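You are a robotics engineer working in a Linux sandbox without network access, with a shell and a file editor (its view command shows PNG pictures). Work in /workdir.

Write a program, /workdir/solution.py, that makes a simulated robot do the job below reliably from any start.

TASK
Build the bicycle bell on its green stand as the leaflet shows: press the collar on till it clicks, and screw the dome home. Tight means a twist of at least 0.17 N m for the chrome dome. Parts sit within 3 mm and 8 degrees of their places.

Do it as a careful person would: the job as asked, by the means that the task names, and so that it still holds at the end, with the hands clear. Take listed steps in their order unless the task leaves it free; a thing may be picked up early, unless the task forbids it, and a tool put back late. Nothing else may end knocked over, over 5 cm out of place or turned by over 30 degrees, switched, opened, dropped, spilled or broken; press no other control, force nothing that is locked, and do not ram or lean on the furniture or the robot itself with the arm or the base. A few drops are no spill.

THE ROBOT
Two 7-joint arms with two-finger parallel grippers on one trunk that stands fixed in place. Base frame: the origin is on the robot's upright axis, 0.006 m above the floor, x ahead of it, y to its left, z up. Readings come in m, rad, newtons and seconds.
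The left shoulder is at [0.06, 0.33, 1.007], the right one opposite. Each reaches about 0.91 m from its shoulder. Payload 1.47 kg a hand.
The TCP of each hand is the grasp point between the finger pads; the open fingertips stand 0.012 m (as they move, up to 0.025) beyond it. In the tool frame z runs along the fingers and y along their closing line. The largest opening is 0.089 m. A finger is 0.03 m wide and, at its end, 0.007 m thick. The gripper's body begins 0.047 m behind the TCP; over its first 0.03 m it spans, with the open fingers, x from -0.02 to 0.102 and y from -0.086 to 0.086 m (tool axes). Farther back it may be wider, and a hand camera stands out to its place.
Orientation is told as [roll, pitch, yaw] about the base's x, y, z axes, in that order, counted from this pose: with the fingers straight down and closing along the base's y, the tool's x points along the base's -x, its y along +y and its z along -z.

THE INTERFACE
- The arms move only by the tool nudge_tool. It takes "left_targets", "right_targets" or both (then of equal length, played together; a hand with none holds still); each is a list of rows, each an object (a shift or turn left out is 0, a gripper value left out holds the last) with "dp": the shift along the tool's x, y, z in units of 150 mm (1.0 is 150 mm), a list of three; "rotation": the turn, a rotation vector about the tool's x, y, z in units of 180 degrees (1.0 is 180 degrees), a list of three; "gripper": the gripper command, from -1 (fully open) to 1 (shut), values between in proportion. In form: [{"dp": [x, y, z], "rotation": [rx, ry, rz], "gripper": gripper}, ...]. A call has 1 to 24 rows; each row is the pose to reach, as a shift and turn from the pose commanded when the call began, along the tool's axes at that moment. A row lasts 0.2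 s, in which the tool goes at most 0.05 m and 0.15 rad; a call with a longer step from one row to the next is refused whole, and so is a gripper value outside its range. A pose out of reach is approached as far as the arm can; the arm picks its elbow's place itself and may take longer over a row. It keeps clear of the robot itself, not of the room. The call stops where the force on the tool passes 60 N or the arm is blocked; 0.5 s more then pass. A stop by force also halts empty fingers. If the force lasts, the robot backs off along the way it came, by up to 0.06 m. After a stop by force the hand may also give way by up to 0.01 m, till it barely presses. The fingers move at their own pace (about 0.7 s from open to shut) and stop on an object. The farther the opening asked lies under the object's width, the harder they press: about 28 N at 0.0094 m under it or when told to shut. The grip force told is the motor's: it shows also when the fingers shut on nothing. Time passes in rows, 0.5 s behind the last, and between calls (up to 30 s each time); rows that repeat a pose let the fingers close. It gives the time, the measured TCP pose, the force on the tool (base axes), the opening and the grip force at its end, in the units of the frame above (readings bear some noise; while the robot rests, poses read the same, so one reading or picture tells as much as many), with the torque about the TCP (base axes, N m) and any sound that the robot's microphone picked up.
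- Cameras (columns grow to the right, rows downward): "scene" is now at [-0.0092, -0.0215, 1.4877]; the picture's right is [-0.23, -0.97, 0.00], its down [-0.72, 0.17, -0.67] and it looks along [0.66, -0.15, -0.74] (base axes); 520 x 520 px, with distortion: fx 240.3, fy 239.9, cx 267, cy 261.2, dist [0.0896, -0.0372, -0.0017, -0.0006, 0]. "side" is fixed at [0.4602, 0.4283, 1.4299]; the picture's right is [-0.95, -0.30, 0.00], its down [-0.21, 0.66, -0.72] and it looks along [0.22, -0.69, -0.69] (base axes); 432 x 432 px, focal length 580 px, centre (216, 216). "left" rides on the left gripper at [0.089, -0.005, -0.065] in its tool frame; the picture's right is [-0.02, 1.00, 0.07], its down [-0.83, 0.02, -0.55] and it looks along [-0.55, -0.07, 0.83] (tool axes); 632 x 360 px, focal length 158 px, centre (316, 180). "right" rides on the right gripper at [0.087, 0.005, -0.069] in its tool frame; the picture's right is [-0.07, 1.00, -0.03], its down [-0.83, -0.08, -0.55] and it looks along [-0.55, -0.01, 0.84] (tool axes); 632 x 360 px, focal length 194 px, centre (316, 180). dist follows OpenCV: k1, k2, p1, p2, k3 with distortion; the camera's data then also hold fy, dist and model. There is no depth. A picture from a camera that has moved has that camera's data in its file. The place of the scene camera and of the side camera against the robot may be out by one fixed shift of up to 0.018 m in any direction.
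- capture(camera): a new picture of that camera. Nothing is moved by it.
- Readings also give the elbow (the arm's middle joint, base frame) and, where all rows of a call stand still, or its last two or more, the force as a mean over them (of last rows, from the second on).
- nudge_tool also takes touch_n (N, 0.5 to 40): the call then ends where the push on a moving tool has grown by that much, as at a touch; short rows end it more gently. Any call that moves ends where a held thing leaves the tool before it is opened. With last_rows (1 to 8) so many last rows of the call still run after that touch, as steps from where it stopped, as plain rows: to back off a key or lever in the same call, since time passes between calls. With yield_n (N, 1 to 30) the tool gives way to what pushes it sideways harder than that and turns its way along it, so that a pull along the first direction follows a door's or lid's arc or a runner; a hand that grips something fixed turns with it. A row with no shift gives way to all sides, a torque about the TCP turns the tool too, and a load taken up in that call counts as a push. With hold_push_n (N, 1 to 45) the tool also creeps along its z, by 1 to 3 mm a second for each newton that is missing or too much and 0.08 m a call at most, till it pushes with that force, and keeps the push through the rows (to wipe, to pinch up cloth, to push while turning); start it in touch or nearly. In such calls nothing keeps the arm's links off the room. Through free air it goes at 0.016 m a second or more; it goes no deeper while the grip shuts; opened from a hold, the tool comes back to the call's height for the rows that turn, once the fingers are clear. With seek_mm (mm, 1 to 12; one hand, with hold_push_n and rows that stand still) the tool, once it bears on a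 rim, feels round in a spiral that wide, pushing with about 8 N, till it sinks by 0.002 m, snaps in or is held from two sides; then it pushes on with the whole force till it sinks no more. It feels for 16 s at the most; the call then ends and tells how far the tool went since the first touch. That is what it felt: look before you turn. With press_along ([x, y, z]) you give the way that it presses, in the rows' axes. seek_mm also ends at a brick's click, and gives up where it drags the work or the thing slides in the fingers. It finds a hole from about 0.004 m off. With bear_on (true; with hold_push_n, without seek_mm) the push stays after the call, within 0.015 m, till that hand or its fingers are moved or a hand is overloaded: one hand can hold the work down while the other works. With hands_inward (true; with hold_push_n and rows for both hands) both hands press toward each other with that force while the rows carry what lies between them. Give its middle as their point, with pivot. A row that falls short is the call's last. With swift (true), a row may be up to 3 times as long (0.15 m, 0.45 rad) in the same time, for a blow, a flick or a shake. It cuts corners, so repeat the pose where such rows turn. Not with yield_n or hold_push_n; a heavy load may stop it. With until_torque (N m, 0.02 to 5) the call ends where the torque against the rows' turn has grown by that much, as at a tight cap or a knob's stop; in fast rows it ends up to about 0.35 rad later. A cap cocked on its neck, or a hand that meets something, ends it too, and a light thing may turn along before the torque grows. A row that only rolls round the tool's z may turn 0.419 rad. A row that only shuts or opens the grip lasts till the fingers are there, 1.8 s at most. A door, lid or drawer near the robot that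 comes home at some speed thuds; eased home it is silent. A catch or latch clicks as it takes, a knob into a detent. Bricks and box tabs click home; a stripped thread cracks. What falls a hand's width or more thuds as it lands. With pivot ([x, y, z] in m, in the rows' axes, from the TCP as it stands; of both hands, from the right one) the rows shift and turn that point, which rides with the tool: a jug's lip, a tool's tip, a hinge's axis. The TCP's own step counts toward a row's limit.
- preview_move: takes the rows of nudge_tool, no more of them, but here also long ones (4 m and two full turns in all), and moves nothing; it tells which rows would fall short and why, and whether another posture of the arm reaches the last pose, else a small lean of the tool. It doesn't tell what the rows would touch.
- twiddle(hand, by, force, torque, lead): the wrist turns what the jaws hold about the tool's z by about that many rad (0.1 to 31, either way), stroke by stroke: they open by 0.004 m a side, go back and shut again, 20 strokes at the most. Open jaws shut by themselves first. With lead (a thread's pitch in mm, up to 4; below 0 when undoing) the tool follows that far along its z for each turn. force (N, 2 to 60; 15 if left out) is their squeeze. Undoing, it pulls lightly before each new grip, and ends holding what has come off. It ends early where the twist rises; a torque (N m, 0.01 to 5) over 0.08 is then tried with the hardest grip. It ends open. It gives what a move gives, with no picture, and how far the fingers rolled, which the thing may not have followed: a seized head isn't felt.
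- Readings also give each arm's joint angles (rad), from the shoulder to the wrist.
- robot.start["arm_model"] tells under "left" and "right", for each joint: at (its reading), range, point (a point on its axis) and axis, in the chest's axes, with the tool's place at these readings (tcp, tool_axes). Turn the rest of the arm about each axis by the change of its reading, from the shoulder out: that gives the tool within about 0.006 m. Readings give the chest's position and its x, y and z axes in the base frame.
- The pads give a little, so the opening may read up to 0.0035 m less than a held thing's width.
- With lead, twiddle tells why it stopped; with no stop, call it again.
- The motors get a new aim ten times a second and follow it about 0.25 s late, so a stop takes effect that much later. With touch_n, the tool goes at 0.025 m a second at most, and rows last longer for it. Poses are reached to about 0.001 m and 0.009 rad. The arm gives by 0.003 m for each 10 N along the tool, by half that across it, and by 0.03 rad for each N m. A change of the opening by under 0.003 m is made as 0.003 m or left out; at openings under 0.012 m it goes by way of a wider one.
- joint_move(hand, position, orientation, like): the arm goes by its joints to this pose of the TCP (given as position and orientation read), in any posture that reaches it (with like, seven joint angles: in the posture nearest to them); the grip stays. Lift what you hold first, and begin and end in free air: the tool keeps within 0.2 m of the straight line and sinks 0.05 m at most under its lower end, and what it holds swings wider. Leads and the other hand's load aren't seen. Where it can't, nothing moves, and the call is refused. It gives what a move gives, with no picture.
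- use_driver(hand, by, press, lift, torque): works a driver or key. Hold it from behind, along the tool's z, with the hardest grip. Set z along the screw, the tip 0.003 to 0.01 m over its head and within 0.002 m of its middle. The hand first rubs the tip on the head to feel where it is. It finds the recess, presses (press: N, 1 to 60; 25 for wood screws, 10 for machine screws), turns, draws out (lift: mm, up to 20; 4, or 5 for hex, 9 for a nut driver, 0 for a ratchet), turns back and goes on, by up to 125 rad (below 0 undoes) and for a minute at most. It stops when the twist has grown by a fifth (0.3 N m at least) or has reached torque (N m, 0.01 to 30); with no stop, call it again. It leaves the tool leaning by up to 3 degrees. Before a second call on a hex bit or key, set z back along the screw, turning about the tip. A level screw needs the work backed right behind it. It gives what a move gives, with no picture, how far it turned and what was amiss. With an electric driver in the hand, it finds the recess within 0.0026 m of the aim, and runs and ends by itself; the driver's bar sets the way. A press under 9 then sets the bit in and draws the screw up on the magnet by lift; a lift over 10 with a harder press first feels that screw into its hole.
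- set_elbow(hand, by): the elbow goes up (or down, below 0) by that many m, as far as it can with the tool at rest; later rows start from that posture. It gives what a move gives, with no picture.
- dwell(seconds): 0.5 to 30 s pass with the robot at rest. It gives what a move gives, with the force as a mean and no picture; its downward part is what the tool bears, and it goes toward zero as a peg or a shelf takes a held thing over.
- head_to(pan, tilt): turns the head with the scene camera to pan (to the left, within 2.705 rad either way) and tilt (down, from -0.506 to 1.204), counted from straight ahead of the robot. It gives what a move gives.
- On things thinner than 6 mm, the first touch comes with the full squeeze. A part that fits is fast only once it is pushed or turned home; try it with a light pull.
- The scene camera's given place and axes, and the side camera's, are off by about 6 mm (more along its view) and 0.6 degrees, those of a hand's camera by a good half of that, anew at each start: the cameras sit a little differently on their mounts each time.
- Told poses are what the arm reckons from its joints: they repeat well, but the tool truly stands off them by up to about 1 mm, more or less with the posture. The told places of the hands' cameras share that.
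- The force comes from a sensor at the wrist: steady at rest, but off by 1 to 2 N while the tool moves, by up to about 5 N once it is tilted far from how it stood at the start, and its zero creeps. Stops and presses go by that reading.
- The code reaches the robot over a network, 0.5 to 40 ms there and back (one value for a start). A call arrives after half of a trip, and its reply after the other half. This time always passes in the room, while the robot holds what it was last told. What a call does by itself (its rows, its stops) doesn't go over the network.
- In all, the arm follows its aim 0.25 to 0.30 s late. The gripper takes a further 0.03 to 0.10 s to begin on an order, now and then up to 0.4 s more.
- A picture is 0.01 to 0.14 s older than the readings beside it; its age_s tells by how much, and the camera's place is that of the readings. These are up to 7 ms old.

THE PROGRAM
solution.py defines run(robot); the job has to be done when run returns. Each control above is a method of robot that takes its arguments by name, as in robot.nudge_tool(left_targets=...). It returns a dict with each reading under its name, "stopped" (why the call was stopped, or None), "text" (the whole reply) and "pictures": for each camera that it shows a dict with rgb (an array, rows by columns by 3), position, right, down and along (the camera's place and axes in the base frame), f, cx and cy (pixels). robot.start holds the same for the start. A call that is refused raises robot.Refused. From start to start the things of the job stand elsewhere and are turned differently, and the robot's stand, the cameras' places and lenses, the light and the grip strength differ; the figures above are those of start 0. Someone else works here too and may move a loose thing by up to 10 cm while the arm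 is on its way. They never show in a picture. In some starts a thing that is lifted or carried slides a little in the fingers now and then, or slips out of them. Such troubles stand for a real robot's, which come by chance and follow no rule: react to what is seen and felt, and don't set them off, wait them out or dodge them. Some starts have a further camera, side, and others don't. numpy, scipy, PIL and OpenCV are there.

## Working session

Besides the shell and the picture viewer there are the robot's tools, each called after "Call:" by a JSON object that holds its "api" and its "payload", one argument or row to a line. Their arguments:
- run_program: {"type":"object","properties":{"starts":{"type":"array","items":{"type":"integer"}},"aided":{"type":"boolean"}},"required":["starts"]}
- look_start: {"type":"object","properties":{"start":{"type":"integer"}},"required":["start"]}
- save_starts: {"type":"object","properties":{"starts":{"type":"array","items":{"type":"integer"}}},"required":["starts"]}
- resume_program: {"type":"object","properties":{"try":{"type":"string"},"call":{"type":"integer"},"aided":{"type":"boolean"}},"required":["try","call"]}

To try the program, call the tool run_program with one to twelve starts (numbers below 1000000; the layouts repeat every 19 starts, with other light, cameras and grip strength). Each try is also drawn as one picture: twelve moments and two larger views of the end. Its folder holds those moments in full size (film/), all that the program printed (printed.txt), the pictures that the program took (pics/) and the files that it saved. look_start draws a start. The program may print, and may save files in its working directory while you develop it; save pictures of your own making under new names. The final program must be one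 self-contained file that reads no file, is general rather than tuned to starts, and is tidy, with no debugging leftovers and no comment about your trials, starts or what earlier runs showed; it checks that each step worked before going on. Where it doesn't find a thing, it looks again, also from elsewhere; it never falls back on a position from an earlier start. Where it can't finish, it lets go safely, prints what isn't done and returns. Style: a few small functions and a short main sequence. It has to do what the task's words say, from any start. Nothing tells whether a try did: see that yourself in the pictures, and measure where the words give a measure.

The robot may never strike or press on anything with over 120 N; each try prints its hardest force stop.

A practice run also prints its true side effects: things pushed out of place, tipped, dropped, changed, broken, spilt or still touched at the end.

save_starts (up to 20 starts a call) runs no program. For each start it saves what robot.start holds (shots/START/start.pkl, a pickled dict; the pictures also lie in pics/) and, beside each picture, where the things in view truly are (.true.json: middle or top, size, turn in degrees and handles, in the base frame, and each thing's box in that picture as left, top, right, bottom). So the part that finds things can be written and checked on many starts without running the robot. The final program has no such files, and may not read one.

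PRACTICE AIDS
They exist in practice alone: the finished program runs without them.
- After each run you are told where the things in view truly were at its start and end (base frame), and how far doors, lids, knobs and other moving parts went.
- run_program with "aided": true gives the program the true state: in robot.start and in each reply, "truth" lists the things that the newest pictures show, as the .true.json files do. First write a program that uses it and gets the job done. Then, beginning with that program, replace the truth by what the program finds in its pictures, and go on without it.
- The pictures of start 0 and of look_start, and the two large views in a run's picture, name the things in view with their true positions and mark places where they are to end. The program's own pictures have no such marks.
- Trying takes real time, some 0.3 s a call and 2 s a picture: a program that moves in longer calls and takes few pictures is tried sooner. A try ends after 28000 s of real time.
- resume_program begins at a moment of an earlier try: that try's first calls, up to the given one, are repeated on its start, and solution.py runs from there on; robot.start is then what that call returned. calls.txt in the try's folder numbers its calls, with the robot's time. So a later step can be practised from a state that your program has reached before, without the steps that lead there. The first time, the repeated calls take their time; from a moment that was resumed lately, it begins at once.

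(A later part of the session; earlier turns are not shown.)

```bash
cd /workdir && cat mk.sh dev_wrap.py lib.py ed.py st.py t6.py
```

```text
#!/bin/bash
# mk.sh [extra.py] : dev build
cd /workdir; cat src/[a-y]_*.py $1 dev_wrap.py > solution.py; python3 -c "import ast;ast.parse(open('solution.py').read())"


# ---- development wrapper
import pickle, traceback, sys
np.set_printoptions(precision=2, suppress=True, linewidth=200)
LOG = []
DEV = {"calls": 0, "truth": {}, "bench": None}
class Spy:
    def __init__(s, robot):
        s._r = robot; s.start = robot.start; s.Refused = robot.Refused; s.note(robot.start)
    def note(s, r):
        if r.get("truth"):
            names = {t["name"] for t in r["truth"]}
            for n in names:
                new = [t for t in r["truth"] if t["name"] == n]
                if len(new) >= len(DEV["truth"].get(n, [])): DEV["truth"][n] = new
        DEV["last"] = r
    def __getattr__(s, name):
        def call(**kw):
            DEV["calls"] += 1
            r = getattr(s._r, name)(**kw); s.note(r)
            extra = {k: v for k, v in r.items() if k not in s.start and k not in ("truth", "pictures", "text", "stopped") and "mean" not in k and "joints allow" not in k and "stopped in" not in k}
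            if name != "capture" and (extra or r.get("stopped")): print("   #%d" % DEV["calls"], name, (r.get("stopped") or "")[:90], str(extra)[:400])
            return r
        return call
def say(*a): print("#%d" % DEV["calls"], *[round(float(x), 2) if isinstance(x, (float, np.floating)) else x for x in a])
_look = Hand.look
def look(self):
    v = _look(self); b = DEV["bench"]; r = DEV["last"]
    pic = dict(r["pictures"][self.side]); pic["rgb"] = cv2.imencode(".png", pic["rgb"])[1]
    v.n = len(LOG)
    LOG.append(dict(call=DEV["calls"], tag="/".join(f.name for f in traceback.extract_stack()[-6:-1]), side=self.side, pic=pic, w=self.opening, truth=r.get("truth"),
                    stand=b.pose, board=b.board_pose, size=b.size, parts=[p.pose for p in b.parts], load=b.parts.index(self.load) if self.load else None, grip=self.grip,
                    told_mount=self.told_mount, errors=[(h.mount_error, h.arm_error) for h in b.hands]))
    return v
Hand.look = look
_init = Bench.__init__
def init(self, robot): DEV["bench"] = self; _init(self, robot)
Bench.__init__ = init
_run = run
def run(robot):
    try: _run(Spy(robot))
    except Exception: traceback.print_exc(file=sys.stdout)
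    finally:
        b = DEV["bench"]
        pickle.dump(dict(views=LOG, start=dict(b.robot.start), truth=DEV["truth"], errors=[(h.mount_error, h.arm_error) for h in b.hands], stand=b.pose, board=b.board_pose, size=b.size), open("log.pkl", "wb"))
import glob as _g
for _f in sorted(_g.glob('/workdir/src/[a-y]_*.py')): exec(compile(open(_f).read(),_f,'exec'))
from ut import load,grid,label
import pickle,time
np.set_printoptions(precision=2,suppress=True,linewidth=170)
class FakeRobot:
    def __init__(s,n): s.start=pickle.load(open(f'/workdir/shots/{n}/start.pkl','rb')) if isinstance(n,int) else n
def draw(v,items,P,half,n=450,gamma=.75,screens=()):
    eye=at(v.camera);z=unit(P-eye);x=unit(np.cross(z,UP if abs(z[2])<.97 else v.camera[:3,1]));y=np.cross(z,x);g=np.linspace(-half,half,n)
    im=cv2.remap(v.rgb,v.pixels(P+g[None,:,None]*x+g[:,None,None]*y).astype(np.float32),None,cv2.INTER_CUBIC)
    im=(255*(im/255.)**gamma).astype(np.uint8)
    for (shape,T),col in zip(items,itertools.cycle([(0,255,0),(255,255,0),(0,255,255),(255,0,255)])):
        pts,_,_=v.outline(shape,T,screens);d=apply(T,pts)-eye;d=d*(norm(P-eye)/(d@z))[:,None]
        for a,b in (np.stack([d@x,d@y],1)/half+1)/2*(n-1):
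            if 0<a<n and 0<b<n: cv2.circle(im,(int(a*16),int(b*16)),12,col,-1,cv2.LINE_AA,4)
    return im
def old_views(n,start=0):
    R=FakeRobot(start);H={s:Hand(R,s) for s in('left','right')};V=[]
    for r in load(n):
        h=H[r['side']];h.opening=r['w']*1000;v=View(r['pic'],h);v.tag=r['tag'];v.truth=r['truth'];V.append(v)
    return H,V
def views(n,start=None):
    d=sorted(_g.glob(f'/workdir/runs/{int(n):03d}_start{"*" if start is None else start}'))[0];L=pickle.load(open(d+'/log.pkl','rb'))
    b=Bench(FakeRobot(L['start']));b.set_kit(L['stand'],L['size']);b.board_pose=L['board']
    for h,e in zip(b.hands,L['errors']): h.mount_error,h.arm_error=e
    V=[]
    for i,r in enumerate(L['views']):
        h=b.hands[r['side']=='right'];h.opening=r['w'];h.told_mount=r['told_mount'];p=dict(r['pic']);p['rgb']=cv2.imdecode(p['rgb'],1);v=View(p,h);v.r=r;v.tag=r['tag'];v.n=i;V.append(v)
    b.L=L
    return b,V
def beliefs(b,v):
    r=v.r;it=[(b.stand,r['stand'])]
    it+=[(p.shape,v.tool@r['grip'] if i==r['load'] else T) for i,(p,T) in enumerate(zip(b.parts,r['parts'])) if T is not None]
    return it
def sub(f,a,b):
    s=open(f).read(); assert a in s,(f,a); open(f,'w').write(s.replace(a,b))
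def starts(n): return sorted(int(d.split('start')[1]) for d in _g.glob(f'/workdir/runs/{int(n):03d}_*'))
NAMES={'lever':'thumb lever','spring':'lever spring','cog':'cog','spinner':'spinner','ring':'striker ring','collar':'collar','dome':'chrome dome'}
def truth_of(b,part):
    return min(b.L['truth'][NAMES[part.name]],key=lambda t:t['centre'][2]-.01*t['centre'][1])
def true_pose(b,part):
    t=truth_of(b,part);R=turn(z=(t['yaw']+(35.8 if part.name=='lever' else 0))*DEG)
    return shift(*1000*np.array(t['centre'])-apply(R,part.shape.middle))@R
def sub(f,a,b):
    s=open(f).read(); assert a in s,(f,a); open(f,'w').write(s.replace(a,b))
def between(f,a,b,new):
    s=open(f).read(); i=s.index(a); j=s.index(b,i) if b else len(s); open(f,'w').write(s[:i]+new+s[j:])
# python3 st.py RUN [call] > state snippet for resumed tries
import sys,pickle,glob,base64,numpy as np
L=pickle.load(open(sorted(glob.glob(f'/workdir/runs/{int(sys.argv[1]):03d}_*'))[0]+'/log.pkl','rb'))
s=dict(L['start']);s['pictures']={k:{a:b for a,b in p.items() if a!='rgb'} for k,p in s['pictures'].items()}
V=[v for v in L['views'] if len(sys.argv)<3 or v['call']<=int(sys.argv[2])+1][-1]
d=dict(start=s,errors=L['errors'],stand=V['stand'],board=V['board'],size=L['size'],parts=V['parts'])
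print(f'''
import base64,pickle
def restore(robot):
    d=pickle.loads(base64.b64decode({base64.b64encode(pickle.dumps(d))!r}))
    robot.start=d['start'];b=Bench(robot);b.set_kit(d['stand'],d['size']);b.board_pose=d['board']
    for h,e in zip(b.hands,d['errors']): h.mount_error,h.arm_error=e;h.rest()
    for p,T in zip(b.parts,d['parts']): p.pose=T
    return b
''')
from lib import *
import sys
ims=[]
for s in starts(sys.argv[1]):
    b,V=views(sys.argv[1],s);S=[v for v in V if 'survey' in v.tag];learn_wood(b,V[:18])
    for p in [b.parts[i] for i in (7,3,0,2,4,5,1,6)]:
        t=time.time();spots=likely_spots(b,S,p);t1=time.time()-t
        tr=min(b.L['truth'][NAMES[p.name]],key=lambda t:norm(1000*np.array(t['centre'])-spots[0]));c=1000*np.array(tr['centre'])
        U=[v for v in S if v.shows(spots[0]+box((-10,10),(-10,10),(0,)),[(b.stand,b.pose)]).all()]
        q,p.pose=recognise(b,U,p,spots[0])
        o=f'{s} {p.name:8s} d{[round(norm((x-c)[:2])) for x in spots]} n{len(U)} q{q:.2f} e{norm(p.middle()-c):.1f} lean{lean(p.pose)/DEG:.0f}/{tr["tilt"]}'
        W=[v for v in V if v.tag==p.name]
        if norm(c-1000*np.array(truth_of(b,p)['centre']))<5:
            q,p.pose=recognise(b,W,p,p.middle());o+=f' | q{q:.2f} e{norm(p.middle()-c):.1f} lean{lean(p.pose)/DEG:.0f} z{at(inv(b.pose)@p.pose)[2]:.1f} up{max(f[0] for f in DEBUG[:3]):.2f} tip{max(f[0] for f in DEBUG[3:]):.2f}'
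            if tr['tilt']>3: ims+=[label(draw(v,[(p.shape,p.pose)],p.middle(),38,300),s) for v in W]
        print(o,f't{t1:.1f},{time.time()-t:.1f}')
grid(ims,6)
```

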